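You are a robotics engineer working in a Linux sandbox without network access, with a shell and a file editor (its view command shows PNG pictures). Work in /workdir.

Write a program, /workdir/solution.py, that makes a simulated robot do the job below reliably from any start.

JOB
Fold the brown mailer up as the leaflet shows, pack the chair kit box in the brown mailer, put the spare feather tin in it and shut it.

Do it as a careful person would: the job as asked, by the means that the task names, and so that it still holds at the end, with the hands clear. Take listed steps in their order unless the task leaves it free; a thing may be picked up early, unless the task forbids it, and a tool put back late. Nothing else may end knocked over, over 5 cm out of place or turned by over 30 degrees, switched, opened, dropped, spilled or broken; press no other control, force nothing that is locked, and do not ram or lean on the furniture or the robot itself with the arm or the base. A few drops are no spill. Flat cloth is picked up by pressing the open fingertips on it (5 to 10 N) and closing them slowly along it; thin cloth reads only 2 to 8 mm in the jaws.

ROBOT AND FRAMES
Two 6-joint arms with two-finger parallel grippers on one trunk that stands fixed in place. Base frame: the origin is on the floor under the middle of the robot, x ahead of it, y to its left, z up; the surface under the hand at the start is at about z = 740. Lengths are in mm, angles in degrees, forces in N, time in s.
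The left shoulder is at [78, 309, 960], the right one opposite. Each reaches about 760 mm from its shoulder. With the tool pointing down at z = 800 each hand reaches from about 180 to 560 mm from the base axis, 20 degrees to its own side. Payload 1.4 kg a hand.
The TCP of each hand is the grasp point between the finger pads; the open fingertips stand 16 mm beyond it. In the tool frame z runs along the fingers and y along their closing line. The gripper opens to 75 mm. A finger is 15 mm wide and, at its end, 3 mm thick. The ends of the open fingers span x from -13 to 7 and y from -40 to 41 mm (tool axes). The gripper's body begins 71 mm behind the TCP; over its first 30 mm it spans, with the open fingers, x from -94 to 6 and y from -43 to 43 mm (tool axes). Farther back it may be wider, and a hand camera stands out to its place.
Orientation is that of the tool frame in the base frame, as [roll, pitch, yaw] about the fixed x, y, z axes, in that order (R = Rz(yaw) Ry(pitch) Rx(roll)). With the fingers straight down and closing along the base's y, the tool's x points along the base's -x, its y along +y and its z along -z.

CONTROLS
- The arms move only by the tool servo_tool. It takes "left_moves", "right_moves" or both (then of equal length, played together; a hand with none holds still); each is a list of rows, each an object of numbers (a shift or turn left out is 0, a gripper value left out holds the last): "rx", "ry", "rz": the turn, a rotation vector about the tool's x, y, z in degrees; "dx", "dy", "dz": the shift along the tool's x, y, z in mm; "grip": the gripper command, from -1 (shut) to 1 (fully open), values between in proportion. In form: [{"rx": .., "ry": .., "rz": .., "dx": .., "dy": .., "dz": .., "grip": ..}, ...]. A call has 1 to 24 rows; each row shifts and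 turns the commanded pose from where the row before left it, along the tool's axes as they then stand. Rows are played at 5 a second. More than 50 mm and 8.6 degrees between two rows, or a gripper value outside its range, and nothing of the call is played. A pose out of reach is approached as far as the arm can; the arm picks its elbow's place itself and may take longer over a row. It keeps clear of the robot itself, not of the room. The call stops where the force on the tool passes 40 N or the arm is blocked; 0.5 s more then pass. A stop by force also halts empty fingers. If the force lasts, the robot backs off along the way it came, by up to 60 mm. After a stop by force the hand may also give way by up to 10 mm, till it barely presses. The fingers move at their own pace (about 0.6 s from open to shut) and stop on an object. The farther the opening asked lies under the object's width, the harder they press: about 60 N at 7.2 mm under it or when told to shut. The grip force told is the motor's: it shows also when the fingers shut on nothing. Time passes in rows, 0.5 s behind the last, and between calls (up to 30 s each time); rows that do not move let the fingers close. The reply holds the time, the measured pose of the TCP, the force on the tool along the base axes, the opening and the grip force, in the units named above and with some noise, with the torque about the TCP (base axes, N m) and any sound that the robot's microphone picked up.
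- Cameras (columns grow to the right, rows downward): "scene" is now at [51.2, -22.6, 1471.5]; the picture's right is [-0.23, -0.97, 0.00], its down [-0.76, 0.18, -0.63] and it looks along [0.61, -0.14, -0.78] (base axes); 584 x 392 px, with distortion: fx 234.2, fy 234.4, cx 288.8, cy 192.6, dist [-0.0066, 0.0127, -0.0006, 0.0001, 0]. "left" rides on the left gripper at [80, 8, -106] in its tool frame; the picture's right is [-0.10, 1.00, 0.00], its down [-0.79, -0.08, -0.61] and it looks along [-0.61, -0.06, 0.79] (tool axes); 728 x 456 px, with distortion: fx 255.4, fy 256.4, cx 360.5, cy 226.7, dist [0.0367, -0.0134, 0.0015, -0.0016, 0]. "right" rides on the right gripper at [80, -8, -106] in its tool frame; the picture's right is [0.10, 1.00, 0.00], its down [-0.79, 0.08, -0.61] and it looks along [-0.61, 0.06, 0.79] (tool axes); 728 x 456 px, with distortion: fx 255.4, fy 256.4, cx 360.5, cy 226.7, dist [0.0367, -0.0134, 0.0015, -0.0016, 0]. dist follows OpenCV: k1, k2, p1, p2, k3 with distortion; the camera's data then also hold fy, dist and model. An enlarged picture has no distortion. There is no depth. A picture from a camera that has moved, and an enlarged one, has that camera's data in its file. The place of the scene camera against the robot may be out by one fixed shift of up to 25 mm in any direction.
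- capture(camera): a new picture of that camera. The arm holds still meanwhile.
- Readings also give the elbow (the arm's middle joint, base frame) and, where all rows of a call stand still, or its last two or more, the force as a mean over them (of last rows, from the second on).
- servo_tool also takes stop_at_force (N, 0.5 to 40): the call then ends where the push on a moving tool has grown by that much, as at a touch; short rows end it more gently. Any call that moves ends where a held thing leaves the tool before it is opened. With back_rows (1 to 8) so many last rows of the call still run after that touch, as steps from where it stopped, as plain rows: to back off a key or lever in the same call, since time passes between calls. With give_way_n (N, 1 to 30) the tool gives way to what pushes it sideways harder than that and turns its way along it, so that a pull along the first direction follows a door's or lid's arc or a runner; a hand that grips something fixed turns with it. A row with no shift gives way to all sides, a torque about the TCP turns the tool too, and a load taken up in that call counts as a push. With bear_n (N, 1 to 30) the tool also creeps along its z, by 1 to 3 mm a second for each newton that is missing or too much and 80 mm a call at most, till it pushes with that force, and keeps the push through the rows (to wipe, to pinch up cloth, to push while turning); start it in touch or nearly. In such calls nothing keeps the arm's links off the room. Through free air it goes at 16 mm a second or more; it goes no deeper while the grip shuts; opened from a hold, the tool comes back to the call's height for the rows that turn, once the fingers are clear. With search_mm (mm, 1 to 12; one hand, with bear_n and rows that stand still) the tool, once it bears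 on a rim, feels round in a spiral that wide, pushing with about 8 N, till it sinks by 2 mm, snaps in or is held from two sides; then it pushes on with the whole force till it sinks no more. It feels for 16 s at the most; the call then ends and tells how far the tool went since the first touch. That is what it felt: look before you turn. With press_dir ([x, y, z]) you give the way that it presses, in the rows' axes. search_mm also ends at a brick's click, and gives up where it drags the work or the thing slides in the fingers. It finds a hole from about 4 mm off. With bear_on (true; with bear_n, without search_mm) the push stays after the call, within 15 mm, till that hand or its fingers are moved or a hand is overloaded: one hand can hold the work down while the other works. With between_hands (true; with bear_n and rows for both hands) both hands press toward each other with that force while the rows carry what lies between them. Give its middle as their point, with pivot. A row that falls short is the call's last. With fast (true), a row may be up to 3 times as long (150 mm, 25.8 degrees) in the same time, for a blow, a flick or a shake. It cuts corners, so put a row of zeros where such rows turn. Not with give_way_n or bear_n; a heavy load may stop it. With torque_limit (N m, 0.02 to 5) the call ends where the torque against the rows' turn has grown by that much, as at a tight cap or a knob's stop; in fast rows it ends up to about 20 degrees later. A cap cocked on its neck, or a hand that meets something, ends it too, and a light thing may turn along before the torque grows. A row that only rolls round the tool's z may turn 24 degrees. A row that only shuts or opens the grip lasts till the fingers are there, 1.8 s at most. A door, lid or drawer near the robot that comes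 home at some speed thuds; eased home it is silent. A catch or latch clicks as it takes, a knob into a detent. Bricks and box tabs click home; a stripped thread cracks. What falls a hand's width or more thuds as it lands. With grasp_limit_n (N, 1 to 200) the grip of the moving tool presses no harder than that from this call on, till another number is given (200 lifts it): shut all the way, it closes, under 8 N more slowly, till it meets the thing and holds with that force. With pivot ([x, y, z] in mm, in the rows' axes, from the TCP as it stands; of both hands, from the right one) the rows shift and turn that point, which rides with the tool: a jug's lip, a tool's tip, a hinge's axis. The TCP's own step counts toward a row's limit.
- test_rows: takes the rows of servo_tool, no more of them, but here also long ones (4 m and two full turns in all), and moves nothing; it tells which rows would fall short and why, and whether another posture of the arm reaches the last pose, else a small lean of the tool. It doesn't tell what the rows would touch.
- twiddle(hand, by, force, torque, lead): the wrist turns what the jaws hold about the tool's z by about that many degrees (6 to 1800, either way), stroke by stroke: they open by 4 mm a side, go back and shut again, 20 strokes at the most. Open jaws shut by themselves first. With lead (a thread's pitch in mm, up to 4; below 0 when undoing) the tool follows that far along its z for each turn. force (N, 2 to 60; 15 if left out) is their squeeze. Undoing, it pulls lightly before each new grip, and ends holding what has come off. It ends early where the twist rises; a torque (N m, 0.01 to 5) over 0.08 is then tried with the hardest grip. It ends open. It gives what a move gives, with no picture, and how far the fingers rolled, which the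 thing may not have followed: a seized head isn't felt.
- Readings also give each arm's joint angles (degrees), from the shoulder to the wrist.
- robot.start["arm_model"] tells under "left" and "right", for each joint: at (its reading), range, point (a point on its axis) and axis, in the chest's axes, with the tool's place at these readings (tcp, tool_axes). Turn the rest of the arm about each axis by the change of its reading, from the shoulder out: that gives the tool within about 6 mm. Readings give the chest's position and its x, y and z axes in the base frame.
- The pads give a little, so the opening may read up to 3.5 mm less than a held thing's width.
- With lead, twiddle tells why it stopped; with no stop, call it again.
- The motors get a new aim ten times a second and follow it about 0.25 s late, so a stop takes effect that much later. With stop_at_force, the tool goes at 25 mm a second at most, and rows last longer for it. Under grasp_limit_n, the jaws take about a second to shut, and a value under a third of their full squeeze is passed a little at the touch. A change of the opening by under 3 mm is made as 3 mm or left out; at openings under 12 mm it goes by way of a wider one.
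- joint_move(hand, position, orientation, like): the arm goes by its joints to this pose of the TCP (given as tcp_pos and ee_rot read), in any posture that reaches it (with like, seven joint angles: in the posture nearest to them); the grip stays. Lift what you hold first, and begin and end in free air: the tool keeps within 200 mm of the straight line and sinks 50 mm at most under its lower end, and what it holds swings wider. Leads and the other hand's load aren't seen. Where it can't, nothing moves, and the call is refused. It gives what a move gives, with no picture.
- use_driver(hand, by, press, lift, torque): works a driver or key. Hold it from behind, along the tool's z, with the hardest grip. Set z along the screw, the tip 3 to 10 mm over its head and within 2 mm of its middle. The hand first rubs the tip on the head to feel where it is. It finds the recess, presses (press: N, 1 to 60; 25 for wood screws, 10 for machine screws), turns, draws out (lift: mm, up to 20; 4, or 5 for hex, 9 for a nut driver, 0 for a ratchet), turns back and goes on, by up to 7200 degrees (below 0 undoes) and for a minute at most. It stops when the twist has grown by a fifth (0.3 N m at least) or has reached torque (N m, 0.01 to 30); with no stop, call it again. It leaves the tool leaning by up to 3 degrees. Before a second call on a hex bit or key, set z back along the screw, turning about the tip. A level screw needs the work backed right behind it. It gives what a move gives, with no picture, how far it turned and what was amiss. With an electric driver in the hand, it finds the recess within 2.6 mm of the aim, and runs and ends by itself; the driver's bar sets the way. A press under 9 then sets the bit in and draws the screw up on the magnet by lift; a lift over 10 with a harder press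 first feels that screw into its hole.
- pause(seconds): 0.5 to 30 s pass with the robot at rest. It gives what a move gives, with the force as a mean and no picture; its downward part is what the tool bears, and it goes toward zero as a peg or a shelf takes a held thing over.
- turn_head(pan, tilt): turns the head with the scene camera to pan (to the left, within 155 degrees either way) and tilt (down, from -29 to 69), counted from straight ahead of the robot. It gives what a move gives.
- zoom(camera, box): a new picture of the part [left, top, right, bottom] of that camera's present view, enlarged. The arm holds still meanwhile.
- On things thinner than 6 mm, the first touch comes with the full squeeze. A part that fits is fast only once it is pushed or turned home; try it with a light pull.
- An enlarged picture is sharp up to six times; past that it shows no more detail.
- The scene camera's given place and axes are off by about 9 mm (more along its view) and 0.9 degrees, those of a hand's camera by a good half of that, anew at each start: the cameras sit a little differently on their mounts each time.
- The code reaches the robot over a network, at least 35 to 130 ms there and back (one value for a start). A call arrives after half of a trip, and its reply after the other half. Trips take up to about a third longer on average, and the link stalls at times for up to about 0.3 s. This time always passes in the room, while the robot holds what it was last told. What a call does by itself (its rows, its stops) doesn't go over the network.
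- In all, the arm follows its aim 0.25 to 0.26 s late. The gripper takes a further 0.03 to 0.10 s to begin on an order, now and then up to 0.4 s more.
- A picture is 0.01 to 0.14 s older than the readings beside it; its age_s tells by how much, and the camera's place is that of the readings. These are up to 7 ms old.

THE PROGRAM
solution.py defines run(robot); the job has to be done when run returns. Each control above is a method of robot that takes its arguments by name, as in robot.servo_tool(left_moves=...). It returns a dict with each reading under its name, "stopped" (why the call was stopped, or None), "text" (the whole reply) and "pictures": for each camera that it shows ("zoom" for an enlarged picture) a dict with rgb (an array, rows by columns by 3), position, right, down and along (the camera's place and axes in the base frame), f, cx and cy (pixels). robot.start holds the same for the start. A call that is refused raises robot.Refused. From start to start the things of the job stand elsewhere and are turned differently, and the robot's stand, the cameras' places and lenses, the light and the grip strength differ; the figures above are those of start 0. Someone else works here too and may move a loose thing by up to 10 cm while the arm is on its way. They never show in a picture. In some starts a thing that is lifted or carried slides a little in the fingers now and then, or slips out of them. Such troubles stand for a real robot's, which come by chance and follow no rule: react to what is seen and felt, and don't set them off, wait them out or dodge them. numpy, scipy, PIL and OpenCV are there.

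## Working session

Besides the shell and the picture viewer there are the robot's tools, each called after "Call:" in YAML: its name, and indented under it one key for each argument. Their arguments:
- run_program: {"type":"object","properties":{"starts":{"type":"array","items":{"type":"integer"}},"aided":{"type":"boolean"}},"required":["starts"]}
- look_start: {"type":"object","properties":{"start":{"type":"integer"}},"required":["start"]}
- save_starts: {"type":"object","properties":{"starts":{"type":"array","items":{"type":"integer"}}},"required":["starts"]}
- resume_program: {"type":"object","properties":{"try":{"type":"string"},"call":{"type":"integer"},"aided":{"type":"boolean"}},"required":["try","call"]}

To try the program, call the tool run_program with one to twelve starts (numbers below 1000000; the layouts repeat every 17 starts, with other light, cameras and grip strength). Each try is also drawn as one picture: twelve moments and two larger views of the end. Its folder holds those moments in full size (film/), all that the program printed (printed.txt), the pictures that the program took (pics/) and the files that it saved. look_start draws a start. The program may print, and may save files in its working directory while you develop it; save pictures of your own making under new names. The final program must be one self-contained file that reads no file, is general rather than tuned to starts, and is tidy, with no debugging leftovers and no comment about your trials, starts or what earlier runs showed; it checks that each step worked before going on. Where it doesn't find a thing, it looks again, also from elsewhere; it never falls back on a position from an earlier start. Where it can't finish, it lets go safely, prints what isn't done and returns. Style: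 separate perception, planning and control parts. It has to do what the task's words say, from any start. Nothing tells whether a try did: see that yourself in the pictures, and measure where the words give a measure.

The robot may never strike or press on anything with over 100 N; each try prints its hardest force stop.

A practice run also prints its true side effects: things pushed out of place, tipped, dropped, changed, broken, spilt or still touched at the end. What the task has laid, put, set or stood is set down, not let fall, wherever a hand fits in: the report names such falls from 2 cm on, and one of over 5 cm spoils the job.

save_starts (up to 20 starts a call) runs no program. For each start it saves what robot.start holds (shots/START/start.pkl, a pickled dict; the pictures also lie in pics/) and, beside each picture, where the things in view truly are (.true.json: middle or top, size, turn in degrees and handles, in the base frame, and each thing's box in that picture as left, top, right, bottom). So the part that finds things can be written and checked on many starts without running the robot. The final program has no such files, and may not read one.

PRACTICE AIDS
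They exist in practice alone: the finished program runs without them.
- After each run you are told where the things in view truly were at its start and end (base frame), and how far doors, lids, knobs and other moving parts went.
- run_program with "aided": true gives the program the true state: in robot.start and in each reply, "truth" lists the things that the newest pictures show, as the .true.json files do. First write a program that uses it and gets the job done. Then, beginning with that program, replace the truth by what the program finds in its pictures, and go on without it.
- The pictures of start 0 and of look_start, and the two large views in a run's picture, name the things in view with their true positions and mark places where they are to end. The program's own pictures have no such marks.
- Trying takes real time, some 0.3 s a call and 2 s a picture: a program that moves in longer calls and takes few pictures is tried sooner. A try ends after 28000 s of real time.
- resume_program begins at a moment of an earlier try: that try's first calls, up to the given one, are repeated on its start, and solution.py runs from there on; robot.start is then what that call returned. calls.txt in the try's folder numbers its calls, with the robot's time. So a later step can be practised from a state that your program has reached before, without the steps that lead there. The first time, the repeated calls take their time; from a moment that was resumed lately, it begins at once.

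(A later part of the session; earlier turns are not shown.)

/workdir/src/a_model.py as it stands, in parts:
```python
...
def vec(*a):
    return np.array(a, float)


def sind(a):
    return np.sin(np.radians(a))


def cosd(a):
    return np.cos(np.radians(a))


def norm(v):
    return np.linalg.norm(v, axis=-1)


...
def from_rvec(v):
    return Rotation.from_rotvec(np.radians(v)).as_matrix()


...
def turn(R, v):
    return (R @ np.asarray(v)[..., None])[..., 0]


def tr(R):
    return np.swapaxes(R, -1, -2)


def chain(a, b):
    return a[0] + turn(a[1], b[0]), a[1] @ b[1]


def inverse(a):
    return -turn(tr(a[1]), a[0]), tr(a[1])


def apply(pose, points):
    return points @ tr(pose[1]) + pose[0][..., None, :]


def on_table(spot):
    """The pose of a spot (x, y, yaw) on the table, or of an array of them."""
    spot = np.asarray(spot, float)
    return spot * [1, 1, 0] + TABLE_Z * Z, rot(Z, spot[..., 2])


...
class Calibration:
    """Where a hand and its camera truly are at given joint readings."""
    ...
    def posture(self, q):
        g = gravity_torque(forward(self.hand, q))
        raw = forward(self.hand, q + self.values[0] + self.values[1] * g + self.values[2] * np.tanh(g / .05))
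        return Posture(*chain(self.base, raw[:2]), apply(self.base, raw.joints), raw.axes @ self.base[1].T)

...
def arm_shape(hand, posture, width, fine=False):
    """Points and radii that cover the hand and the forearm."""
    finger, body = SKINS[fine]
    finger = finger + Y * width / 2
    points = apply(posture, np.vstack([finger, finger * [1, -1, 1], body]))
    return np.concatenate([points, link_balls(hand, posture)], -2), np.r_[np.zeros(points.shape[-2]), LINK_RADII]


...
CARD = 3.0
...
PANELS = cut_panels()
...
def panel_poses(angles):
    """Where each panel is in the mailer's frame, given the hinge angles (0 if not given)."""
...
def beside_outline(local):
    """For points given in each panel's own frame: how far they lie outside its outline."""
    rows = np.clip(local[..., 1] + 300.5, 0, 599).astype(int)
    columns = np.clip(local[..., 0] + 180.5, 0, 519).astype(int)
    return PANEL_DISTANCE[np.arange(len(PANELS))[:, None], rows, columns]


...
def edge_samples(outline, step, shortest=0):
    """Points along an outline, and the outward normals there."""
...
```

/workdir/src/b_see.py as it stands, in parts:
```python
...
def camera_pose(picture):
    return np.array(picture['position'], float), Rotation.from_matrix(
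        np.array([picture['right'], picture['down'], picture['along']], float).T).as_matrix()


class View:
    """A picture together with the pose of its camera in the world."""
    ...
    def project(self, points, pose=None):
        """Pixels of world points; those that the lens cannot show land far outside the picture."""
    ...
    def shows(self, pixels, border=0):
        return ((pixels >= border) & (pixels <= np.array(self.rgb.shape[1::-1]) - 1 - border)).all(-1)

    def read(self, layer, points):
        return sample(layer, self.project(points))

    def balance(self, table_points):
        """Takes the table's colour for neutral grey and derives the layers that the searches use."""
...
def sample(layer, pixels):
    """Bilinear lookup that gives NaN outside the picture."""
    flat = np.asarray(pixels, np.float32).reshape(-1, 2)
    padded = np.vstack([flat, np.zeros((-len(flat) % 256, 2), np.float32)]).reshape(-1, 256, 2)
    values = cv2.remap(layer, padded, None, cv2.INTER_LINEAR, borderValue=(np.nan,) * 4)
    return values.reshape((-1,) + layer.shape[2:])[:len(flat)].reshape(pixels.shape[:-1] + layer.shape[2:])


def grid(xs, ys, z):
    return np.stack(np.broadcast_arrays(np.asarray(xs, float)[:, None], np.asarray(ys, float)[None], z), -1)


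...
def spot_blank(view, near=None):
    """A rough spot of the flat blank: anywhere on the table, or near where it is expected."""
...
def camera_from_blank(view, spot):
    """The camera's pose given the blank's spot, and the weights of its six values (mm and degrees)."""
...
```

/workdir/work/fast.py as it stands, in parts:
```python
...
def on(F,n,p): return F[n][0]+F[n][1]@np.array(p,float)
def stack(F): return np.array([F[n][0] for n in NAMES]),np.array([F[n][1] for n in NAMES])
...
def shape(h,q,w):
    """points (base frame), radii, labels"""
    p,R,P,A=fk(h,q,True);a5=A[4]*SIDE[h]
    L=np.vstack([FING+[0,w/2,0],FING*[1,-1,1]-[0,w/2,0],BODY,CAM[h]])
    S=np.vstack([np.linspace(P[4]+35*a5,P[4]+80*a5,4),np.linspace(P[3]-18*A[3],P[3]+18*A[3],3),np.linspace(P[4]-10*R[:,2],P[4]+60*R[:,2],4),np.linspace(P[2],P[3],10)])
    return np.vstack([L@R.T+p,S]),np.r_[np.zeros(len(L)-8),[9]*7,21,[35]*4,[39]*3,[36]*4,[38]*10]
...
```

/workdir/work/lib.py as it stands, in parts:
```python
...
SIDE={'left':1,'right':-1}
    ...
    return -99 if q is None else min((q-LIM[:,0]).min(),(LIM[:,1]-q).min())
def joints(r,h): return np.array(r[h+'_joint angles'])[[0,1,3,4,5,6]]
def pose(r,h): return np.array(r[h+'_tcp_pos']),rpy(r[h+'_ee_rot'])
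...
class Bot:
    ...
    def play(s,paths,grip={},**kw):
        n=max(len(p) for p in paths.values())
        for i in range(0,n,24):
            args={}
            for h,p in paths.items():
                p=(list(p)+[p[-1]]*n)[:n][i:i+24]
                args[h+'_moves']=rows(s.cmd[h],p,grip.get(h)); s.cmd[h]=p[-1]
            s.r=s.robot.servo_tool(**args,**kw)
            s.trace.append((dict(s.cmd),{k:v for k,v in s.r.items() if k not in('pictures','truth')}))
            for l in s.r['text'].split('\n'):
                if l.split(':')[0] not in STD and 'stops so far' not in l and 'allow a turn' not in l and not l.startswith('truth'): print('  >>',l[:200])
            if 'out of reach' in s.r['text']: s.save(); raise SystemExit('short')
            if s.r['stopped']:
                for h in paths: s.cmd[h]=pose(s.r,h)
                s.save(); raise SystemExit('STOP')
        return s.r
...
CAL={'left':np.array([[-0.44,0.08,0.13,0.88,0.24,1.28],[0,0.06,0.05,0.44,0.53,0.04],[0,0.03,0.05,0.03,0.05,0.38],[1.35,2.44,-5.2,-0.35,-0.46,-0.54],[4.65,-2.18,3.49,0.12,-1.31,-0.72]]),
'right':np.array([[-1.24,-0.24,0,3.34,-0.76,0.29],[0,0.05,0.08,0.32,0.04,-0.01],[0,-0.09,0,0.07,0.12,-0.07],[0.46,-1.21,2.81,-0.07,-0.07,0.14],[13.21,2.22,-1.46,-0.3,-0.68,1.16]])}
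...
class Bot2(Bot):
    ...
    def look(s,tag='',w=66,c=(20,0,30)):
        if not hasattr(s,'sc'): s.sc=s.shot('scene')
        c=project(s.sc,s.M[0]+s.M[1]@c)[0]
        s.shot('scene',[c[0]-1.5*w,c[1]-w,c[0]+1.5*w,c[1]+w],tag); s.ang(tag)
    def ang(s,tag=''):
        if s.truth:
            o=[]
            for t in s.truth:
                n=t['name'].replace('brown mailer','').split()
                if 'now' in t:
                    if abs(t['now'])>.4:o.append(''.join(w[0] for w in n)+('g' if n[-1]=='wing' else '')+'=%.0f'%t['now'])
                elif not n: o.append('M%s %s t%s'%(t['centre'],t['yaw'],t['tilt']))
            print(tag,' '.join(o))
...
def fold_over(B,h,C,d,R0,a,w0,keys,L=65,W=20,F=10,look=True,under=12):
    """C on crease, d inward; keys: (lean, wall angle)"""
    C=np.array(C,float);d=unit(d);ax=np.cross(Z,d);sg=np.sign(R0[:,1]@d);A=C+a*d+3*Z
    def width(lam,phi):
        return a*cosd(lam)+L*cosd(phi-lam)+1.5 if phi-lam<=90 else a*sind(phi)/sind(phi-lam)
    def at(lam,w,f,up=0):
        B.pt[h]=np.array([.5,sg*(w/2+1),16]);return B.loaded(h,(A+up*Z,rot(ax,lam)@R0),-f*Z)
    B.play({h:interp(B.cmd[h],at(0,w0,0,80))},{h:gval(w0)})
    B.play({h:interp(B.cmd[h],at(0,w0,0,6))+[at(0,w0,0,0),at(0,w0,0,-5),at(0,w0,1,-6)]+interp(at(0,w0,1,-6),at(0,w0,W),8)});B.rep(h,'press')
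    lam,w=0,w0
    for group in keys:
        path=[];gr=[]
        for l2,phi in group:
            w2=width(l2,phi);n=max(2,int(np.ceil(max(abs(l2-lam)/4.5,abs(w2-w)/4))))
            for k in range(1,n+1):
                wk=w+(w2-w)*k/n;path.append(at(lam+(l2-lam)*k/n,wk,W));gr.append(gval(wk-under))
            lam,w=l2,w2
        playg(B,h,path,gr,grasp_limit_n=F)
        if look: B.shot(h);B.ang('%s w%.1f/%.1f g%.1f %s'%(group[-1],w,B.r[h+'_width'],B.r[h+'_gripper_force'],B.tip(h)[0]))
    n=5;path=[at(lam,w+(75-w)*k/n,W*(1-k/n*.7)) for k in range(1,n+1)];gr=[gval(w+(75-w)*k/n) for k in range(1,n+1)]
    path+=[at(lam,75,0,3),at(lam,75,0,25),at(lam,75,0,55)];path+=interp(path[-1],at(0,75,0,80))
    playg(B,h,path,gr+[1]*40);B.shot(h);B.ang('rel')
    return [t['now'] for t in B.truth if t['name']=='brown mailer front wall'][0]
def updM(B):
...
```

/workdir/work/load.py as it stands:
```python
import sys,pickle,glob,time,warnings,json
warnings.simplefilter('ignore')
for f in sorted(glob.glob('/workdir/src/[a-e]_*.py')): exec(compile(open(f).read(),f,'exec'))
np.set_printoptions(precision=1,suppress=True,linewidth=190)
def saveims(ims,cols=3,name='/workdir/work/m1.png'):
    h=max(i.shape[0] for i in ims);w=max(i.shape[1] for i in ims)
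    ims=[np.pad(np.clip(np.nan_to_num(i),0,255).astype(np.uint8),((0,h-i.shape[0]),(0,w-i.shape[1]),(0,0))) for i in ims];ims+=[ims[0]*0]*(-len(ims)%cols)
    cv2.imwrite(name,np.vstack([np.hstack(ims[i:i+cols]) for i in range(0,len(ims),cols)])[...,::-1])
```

```bash
cd /workdir/src; cat >> b_see.py <<'E'


# ---------------------------------------------------------------- the mailer while it is folded

def card_samples():
    """Points on the rim of both faces of every panel: panel, place, outward normal and the crease they lie on."""
    names, rows = list(PANELS), []
    for index, (name, panel) in enumerate(PANELS.items()):
        for point, normal in zip(*edge_samples(panel.outline, 8, 5)):
            crease = -1
            for other, part in PANELS.items():
                if part.parent and name in (other, part.parent) and abs((point - part.hinge) @ np.cross(part.axis, Z)) < 0.2:
                    crease = names.index(other)
            rows += [(index, point + depth * Z, normal, crease) for depth in (0, CARD)]
    return [np.array(column) for column in zip(*rows)]


CARD_SAMPLES = card_samples()
DIRECTIONS = 12


class Evidence:
    """What one picture says for or against a guess at the mailer's place and hinge angles."""

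    def __init__(self, view, arms):
        self.view = view
        height, width = view.light.shape
        clear = np.ones((height, width), np.float32)
        for points, radii in arms:
            depths = (points - view.pose[0]) @ view.pose[1][:, 2]
            for pixel, depth, radius in zip(view.project(points), depths, radii):
                if depth > 45:
                    cv2.circle(clear, (int(pixel[0]), int(pixel[1])), int((radius + 9) * view.picture['f'] / depth), 0, -1)
        self.clear = clear
        self.table = np.clip(1.5 - 3 * view.brown, 0, 1) * np.clip(view.light * 5 - 1.5, 0, 1)
        self.card = np.clip(3 * view.brown - 1, 0, 1)
        layers = cv2.GaussianBlur(np.dstack([np.log(view.light), 0.3 * view.brown]), (0, 0), 0.8)
        dy, dx = np.gradient(layers, axis=(0, 1))
        pixels, ridges = np.float32(np.mgrid[:height, :width][::-1].transpose(1, 2, 0)), []
        for angle in np.arange(DIRECTIONS) * 180 / DIRECTIONS:
            c, s = np.float32(cosd(angle)), np.float32(sind(angle))
            across, along = norm(dx * c + dy * s), norm(dy * c - dx * s)
            beside = [cv2.remap(across, pixels + np.float32([k * c, k * s]), None, cv2.INTER_LINEAR) for k in (-1, 1)]
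            ridges.append((across >= np.maximum(*beside)) * (along < 0.5 * across) * across ** 2 / (across ** 2 + 0.025 ** 2))
        self.ridges = {blur: np.array([np.minimum(cv2.GaussianBlur(r, (0, 0), blur) * 2.5 * blur, 1) for r in ridges])
                       for blur in (2.5, 1.1)}

    def rim(self, spot, angles):
        """The rim samples in the mailer's frame for a batch of guesses, and how each should look."""
        panel, local, outward, crease = CARD_SAMPLES
        count = max([np.size(a) for a in angles.values()] + [1])
        poses = panel_poses({name: np.broadcast_to(angles.get(name, 0), count) for name in PANELS})
        p = np.stack([np.broadcast_to(pose[0], (count, 3)) for pose in poses.values()], 1).astype(np.float32)
        R = np.stack([np.broadcast_to(pose[1], (count, 3, 3)) for pose in poses.values()], 1).astype(np.float32)
        eye = apply(inverse(on_table(spot)), self.view.pose[0][None])[0].astype(np.float32)
        points, out = p[:, panel] + turn(R[:, panel], np.float32(local)), turn(R[:, panel], np.float32(outward))
        face = R[:, panel, :, 2] * np.float32(np.sign(local[:, 2:] - CARD / 2))
        face_seen, cut_seen = ((eye - points) * face).sum(-1) > 0, ((eye - points) * out).sum(-1) > 0
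        bend = np.stack([np.broadcast_to(np.abs(angles.get(name, 0)), count) for name in PANELS], 1)[:, crease]
        weight = (face_seen | cut_seen) * np.where(crease < 0, 1, np.clip(bend / 40 - 0.4, 0, 1))
        own_eye = turn(tr(R), eye - p)[:, :, None]
        ray = (points[:, None] - p[:, :, None]) @ R - own_eye
        t = (CARD / 2 - own_eye[..., 2]) / (ray[..., 2] + 1e-6)
        miss = beside_outline(own_eye[..., :2] + t[..., None] * ray[..., :2])
        other = np.arange(len(PANELS))[:, None] != panel
        weight = weight * ~(other & (miss < 0.5) & (t > 0) & (t < 1)).any(1)
        backed = (other & (miss < 3.5) & (t > 0)).any(1) | (crease >= 0) & face_seen
        rim = face_seen != cut_seen
        return points, np.cross(face, out), np.where(face_seen[..., None], out, face), weight, rim, backed

    def support(self, place, samples, blur):
        """How well the picture bears out these samples with the mailer at that pose."""
        points, tangent, away, weight, rim, backed = samples
        pixels, along, outward = (self.view.project(apply(place, points + d)) for d in (0, tangent, away))
        along = along - pixels
        length = norm(along) + 1e-6
        across = np.stack([-along[..., 1], along[..., 0]], -1) / length[..., None]
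        across = across * np.sign(((outward - pixels) * across).sum(-1))[..., None]
        direction = np.round(np.arctan2(across[..., 1], across[..., 0]) * DIRECTIONS / np.pi).astype(int) % DIRECTIONS
        ridges, height = self.ridges[blur], len(self.clear)
        edge = sample(ridges.reshape(-1, ridges.shape[2]), pixels + direction[..., None] * [0, height])
        inside, outside = (pixels + k * (blur + 1.4) * across for k in (-1, 1))
        table_out = sample(self.table, outside)
        score = np.where(rim, 1, 0.4) * (edge - 0.3) - sample(self.table, inside) \
            + np.where(rim & ~backed, table_out * sample(self.card, inside) - 0.6 * sample(self.card, outside), -0.5 * table_out * ~rim)
        return np.nansum(score * weight * sample(self.clear, pixels) * np.minimum(length / np.median(length), 1), -1)


def track_mailer(evidence, spot, angles, loose, slack):
    """Refines the mailer's spot (within slack: mm, degrees) and the loose hinges (name: degrees either way)."""
    first_spot, first, angles = spot, dict(angles), dict(angles)

    def slide(reach, step, blur):
        changes = np.stack(np.meshgrid(*(np.arange(-np.ceil(r / s), np.ceil(r / s) + 1) * s for r, s in zip(reach, step))), -1)
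        spots, score = spot + changes.reshape(-1, 3), 0
        for picture in evidence:
            samples = picture.rim(spot, angles)
            keep = np.flatnonzero(samples[3][0] > 0)[::1 + len(spots) // 700]
            samples = [a[0, keep] for a in samples]
            score = score + np.concatenate([picture.support(on_table(part), samples, blur)
                                            for part in np.array_split(spots, 1 + len(spots) // 500)])
        return spots[np.argmax(score - (((spots - first_spot) / [slack[0], slack[0], slack[1]]) ** 2).sum(1))]

    def swing(mix, offsets, blur):
        guesses = {name: angles.get(name, 0) + mix.get(name, 0) * offsets for name in PANELS}
        score = sum(picture.support(on_table(spot), picture.rim(spot, guesses), blur) for picture in evidence)
        best = np.argmax(score - sum(((guesses[name] - first.get(name, 0)) / loose[name]) ** 2 for name in mix))
        angles.update({name: guesses[name][best] for name in mix})

    mixes = [{name: 1} for name in PANELS if name in loose]
    mixes += [{parent: 1, child: -1} for parent, child in (('back', 'lid'), ('lid', 'tuck')) if parent in loose and child in loose]
    coarse = max(3, slack[0] / 8)
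    spot = slide((slack[0], slack[0], slack[1]), (coarse, coarse, coarse / 2), 2.5)
    for blur, share in ((2.5, 1), (2.5, 0.5), (1.1, 0), (1.1, 0)):
        for mix in mixes:
            name = next(iter(mix))
            step = {'back': 0.4, 'lid': 0.5}.get(name, 1) * blur * len(mix)
            n = max(4, int(loose[name] * share / step))
            swing(mix, np.arange(-n, n + 1) * step, blur)
        spot = slide(vec(2, 2, 1) * (blur - 0.3), vec(1, 1, 0.4) * (blur - 0.3), blur)
    return spot, angles, sum(picture.support(on_table(spot), picture.rim(spot, angles), 1.1)[0] for picture in evidence)
E
sed -i 's/    return PANEL_DISTANCE\[np.arange(len(PANELS))\[:, None\], rows, columns\]/    return PANEL_DISTANCE[np.arange(len(PANELS))[:, None], rows, columns]/' a_model.py
cd ../work; cat >> load.py <<'E'
def pname(n):
    w=n.replace('brown mailer','').split();s={'left':1,'right':-1}.get(w[0]);r=' '.join(w[1:] if s else w)
    r={'front wall':'front','back wall':'back','tuck flap':'tuck','outer wall':'outer','wall top':'top','inner wall':'inner','lid wing':'wing'}.get(r,r)
    return (r,s) if s else r
def tangles(truth): return {pname(t['name']):t['now'] for t in truth if 'now' in t}
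def short(n): return n if isinstance(n,str) else 'rl'[n[1]>0]+''.join(w[0] for w in n[0].split())
def overlay(ev,spot,angles):
    im=ev.view.rgb*(.6+.4*ev.clear[...,None]);s=ev.rim(spot,angles);px=ev.view.project(apply(on_table(spot),s[0][0]))
    for p,w,r,b in zip(px,s[3][0],s[4][0],s[5][0]):
        if w>0 and r and ev.view.shows(p): im[int(round(p[1])),int(round(p[0]))]=(0,255,255) if b else (255,0,0)
    return im
E
cat > mkset.py <<'E'
exec(open('load.py').read())
import lib
out=[];known={}
for n in '040 042 047 049 052 065 071 072 075 076 077 080 085 089 090 091'.split():
    try: L=pickle.load(open(glob.glob('../runs/%s_*/log.pkl'%n)[0],'rb'))
    except Exception as e: print(n,e);continue
    for i,e in enumerate(L):
        if not e['truth']: continue
        known.update(tangles(e['truth']))
        t=[t for t in e['truth'] if t['name']=='brown mailer']
        if e['cam']=='scene' and 'dist' not in e['pic'] and t and t[0]['tilt']<1 and abs(t[0]['centre'][2]-741)<1.5:
            out.append(dict(id='%s/%d %s'%(n,i,e['tag']),pic=e['pic'],r=e['r'],spot=vec(*t[0]['centre'][:2],t[0]['yaw']+90),angles=dict(known),seen=tangles(e['truth'])))
print(len(out),[o['id'] for o in out]);pickle.dump(out,open('set5.pkl','wb'))
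E
python3 mkset.py
```

```text
103 ['042/12 down', '042/14 later', '047/18 end', '049/7 set', '049/8 held', '049/9 40', '049/10 86', '049/11 back', '052/4 held', '052/5 50', '052/6 80', '052/7 back', '052/8 free', '052/10 120', '052/11 156', '052/12 back', '065/1 150', '065/2 158', '065/3 166', '065/4 172', '065/5 held', '065/6 back', '071/1 held', '071/2 clamped', '071/3 moved', '072/1 held', '072/2 start', '072/3 ear', '072/4 back', '072/5 start', '072/6 ear', '072/7 back', '072/8 reset', '072/9 back', '072/11 down', '072/12 (90, 40)', '072/13 (90, 100)', '072/14 (89, 122)', '075/1 held', '075/2 low', '075/3 w26 g1', '075/4 w18 g6', '075/5 w13 g4', '075/6 w9 g4', '075/7 13', '075/8 open', '076/1 held', '076/2 sq g31', '076/3 5 g34 R[-3.2 -0.3 -0.2]', '076/4 10 g9 R[-8.1 -0.4 -0.5]', '076/5 15 g10 R[-13.1  -0.4  -0.9]', '076/6 20 g6 R[-16.   -0.4  -0.4]', '076/7 open', '077/1 held', '077/9 (90, 40)', '077/10 (90, 100)', '077/11 (89, 145)', '077/12 low', '077/13 in', '077/15 open', '080/1 up', '080/2 clamp', '080/3 (-30, 45)', '080/4 (-55, 100)', '080/5 (-62, 135)', '080/6 open', '080/7 off', '085/1 s', '085/2 s', '085/3 over', '085/4 put', '089/1 s', '089/2 over', '089/3 put', '089/4 packed', '089/10 w', '089/11 back', '089/12 swap', '089/13 at', '089/14 w', '089/15 w', '089/16 w', '089/17 w', '089/18 back', '089/19 end', '090/1 s', '090/2 swap', '090/3 at', '090/4 w', '090/6 w', '090/7 w', '090/8 back', '090/9 end', '091/1 s', '091/2 end', '091/3 g0', '091/4 g1', '091/5 g2', '091/6 g3', '091/7 g4', '091/8 g5', '091/9 press', '091/10 off']
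```

```bash
cd /workdir/work; cat > t.py <<'E'
exec(open('load.py').read())
import lib
from scipy.optimize import minimize
S=pickle.load(open('set5.pkl','rb'));C={h:Calibration(h,lib.CAL[h]) for h in SIDE}
pic=pickle.load(open('../shots/5/start.pkl','rb'))['pictures']['scene'];v=View(pic,camera_pose(pic)).balance(TABLE_MIDDLE);s,f=spot_blank(v)
pose,W=camera_from_blank(v,s);pose=chain(chain(on_table([333,-86,-14.2]),inverse(on_table(s))),pose)
def ev(e,pose):
    arms=[arm_shape(h,C[h].posture(np.array(e['r'][h+'_joint angles'])[[0,1,3,4,5,6]]),e['r'][h+'_width'],True) for h in SIDE]
    return Evidence(View(e['pic'],pose).balance(grid(e['spot'][0]+np.arange(-150,300,8),e['spot'][1]+np.arange(-300,300,8),740)),arms)
ids=['047/18','052/8','065/6','072/9','080/7','085/2','089/4','091/2'];T=[e for e in S if e['id'].split()[0] in ids];t=time.time();E=[ev(e,pose) for e in T];print('evidence %.2f'%((time.time()-t)/len(T)))
sm=[k.rim(e['spot'],e['angles']) for k,e in zip(E,T)];c=vec(360,-120,760)
def mk(x): R=from_rvec(x[3:]*.3);return chain((c-R@c+x[:3],R),pose)
for blur in (2.5,1.1):
    def f(x):
        for k in E:k.view.pose=mk(x)
        return -sum(k.support(on_table(e['spot']),s,blur)[0] for k,e,s in zip(E,T,sm))
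    x0=np.zeros(6) if blur>2 else r.x;r=minimize(f,x0,method='Nelder-Mead',options=dict(initial_simplex=np.vstack([x0,x0+np.eye(6)*blur]),maxfev=500));print(r.x,f(np.zeros(6)),f(r.x))
pickle.dump(mk(r.x),open('pose5.pkl','wb'))
saveims([overlay(k,e['spot'],e['angles']) for k,e in zip(E,T)]+[np.repeat(E[5].ridges[1.1].max(0)[...,None],3,2)*255],3)
E
python3 t.py
```

```text
Still running in the background as job /tmp/bash_jobs.1000/8fd7596cbea9 (pid 8247).
```

View /workdir/work/m1.png

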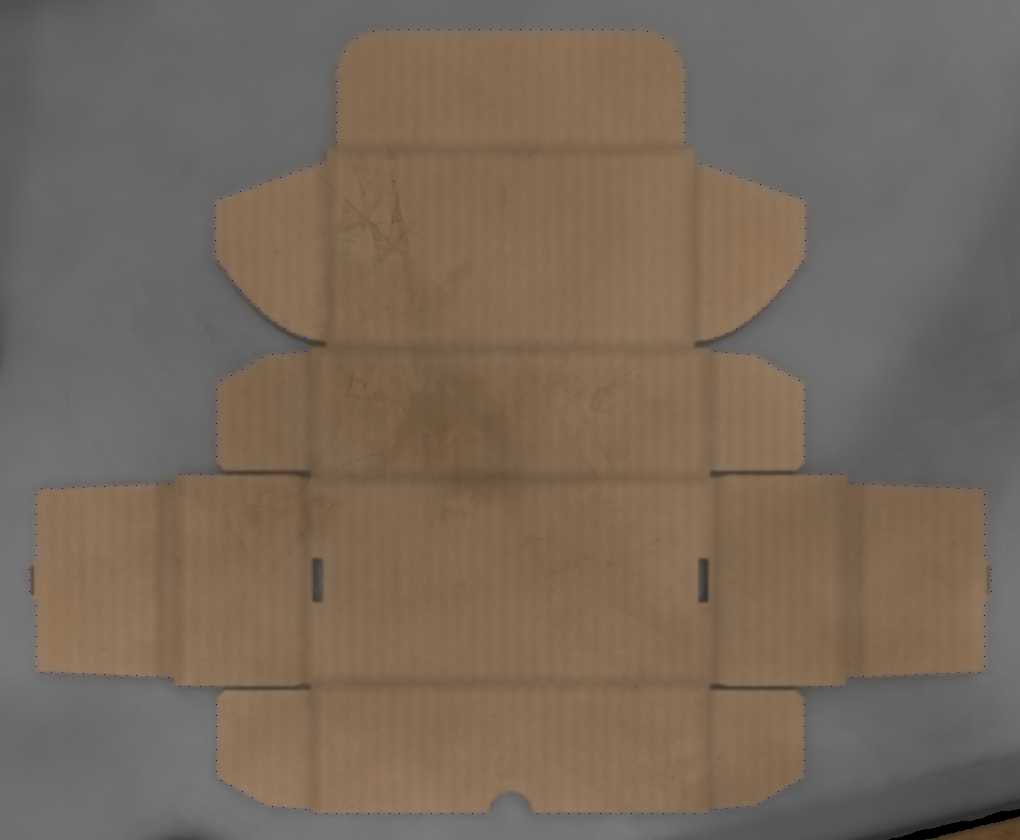

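```bash
kill -- -8247 2>/dev/null; ps aux --sort=-%cpu | head -5; cd /workdir; ls; ls src work; wc -l src/*
```

```text
USER       PID %CPU %MEM    VSZ   RSS TTY      STAT START   TIME COMMAND
agent     8250  103  0.0      0     0 ?        Z    18:59  11:18 [python3.13] <defunct>
root      8065  0.3  0.0      0     0 ?        I    18:52   0:04 [kdamond.0]
root         1  0.3  0.3  65880 13640 ?        S<Ll 13:45   1:11 /process_api --firecracker-init --addr 0.0.0.0:2024 --max-ws-buffer-size 32768 --block-local-connections --log-vsock-port 5002 --control-vsock-port 5001 --listen-vsock-port 2024 --tcp-readiness-only --auth-required
pics
runs
shots
solution.py
src
start0
work
src:
a_model.py
b_see.py

work:
base.py
bodyS.pkl
cal.py
cal5.pkl
e1.py
fast.py
geom.py
kin.py
l.txt
last.sh
lay.pkl
lib.py
load.py
m1.png
m2.png
mk.sh
mkset.py
mont.py
plot.py
r.txt
rect_raw.png
set5.pkl
t.py
views5.pkl
vis.py
z.sh
  372 src/a_model.py
  358 src/b_see.py
  730 total
```

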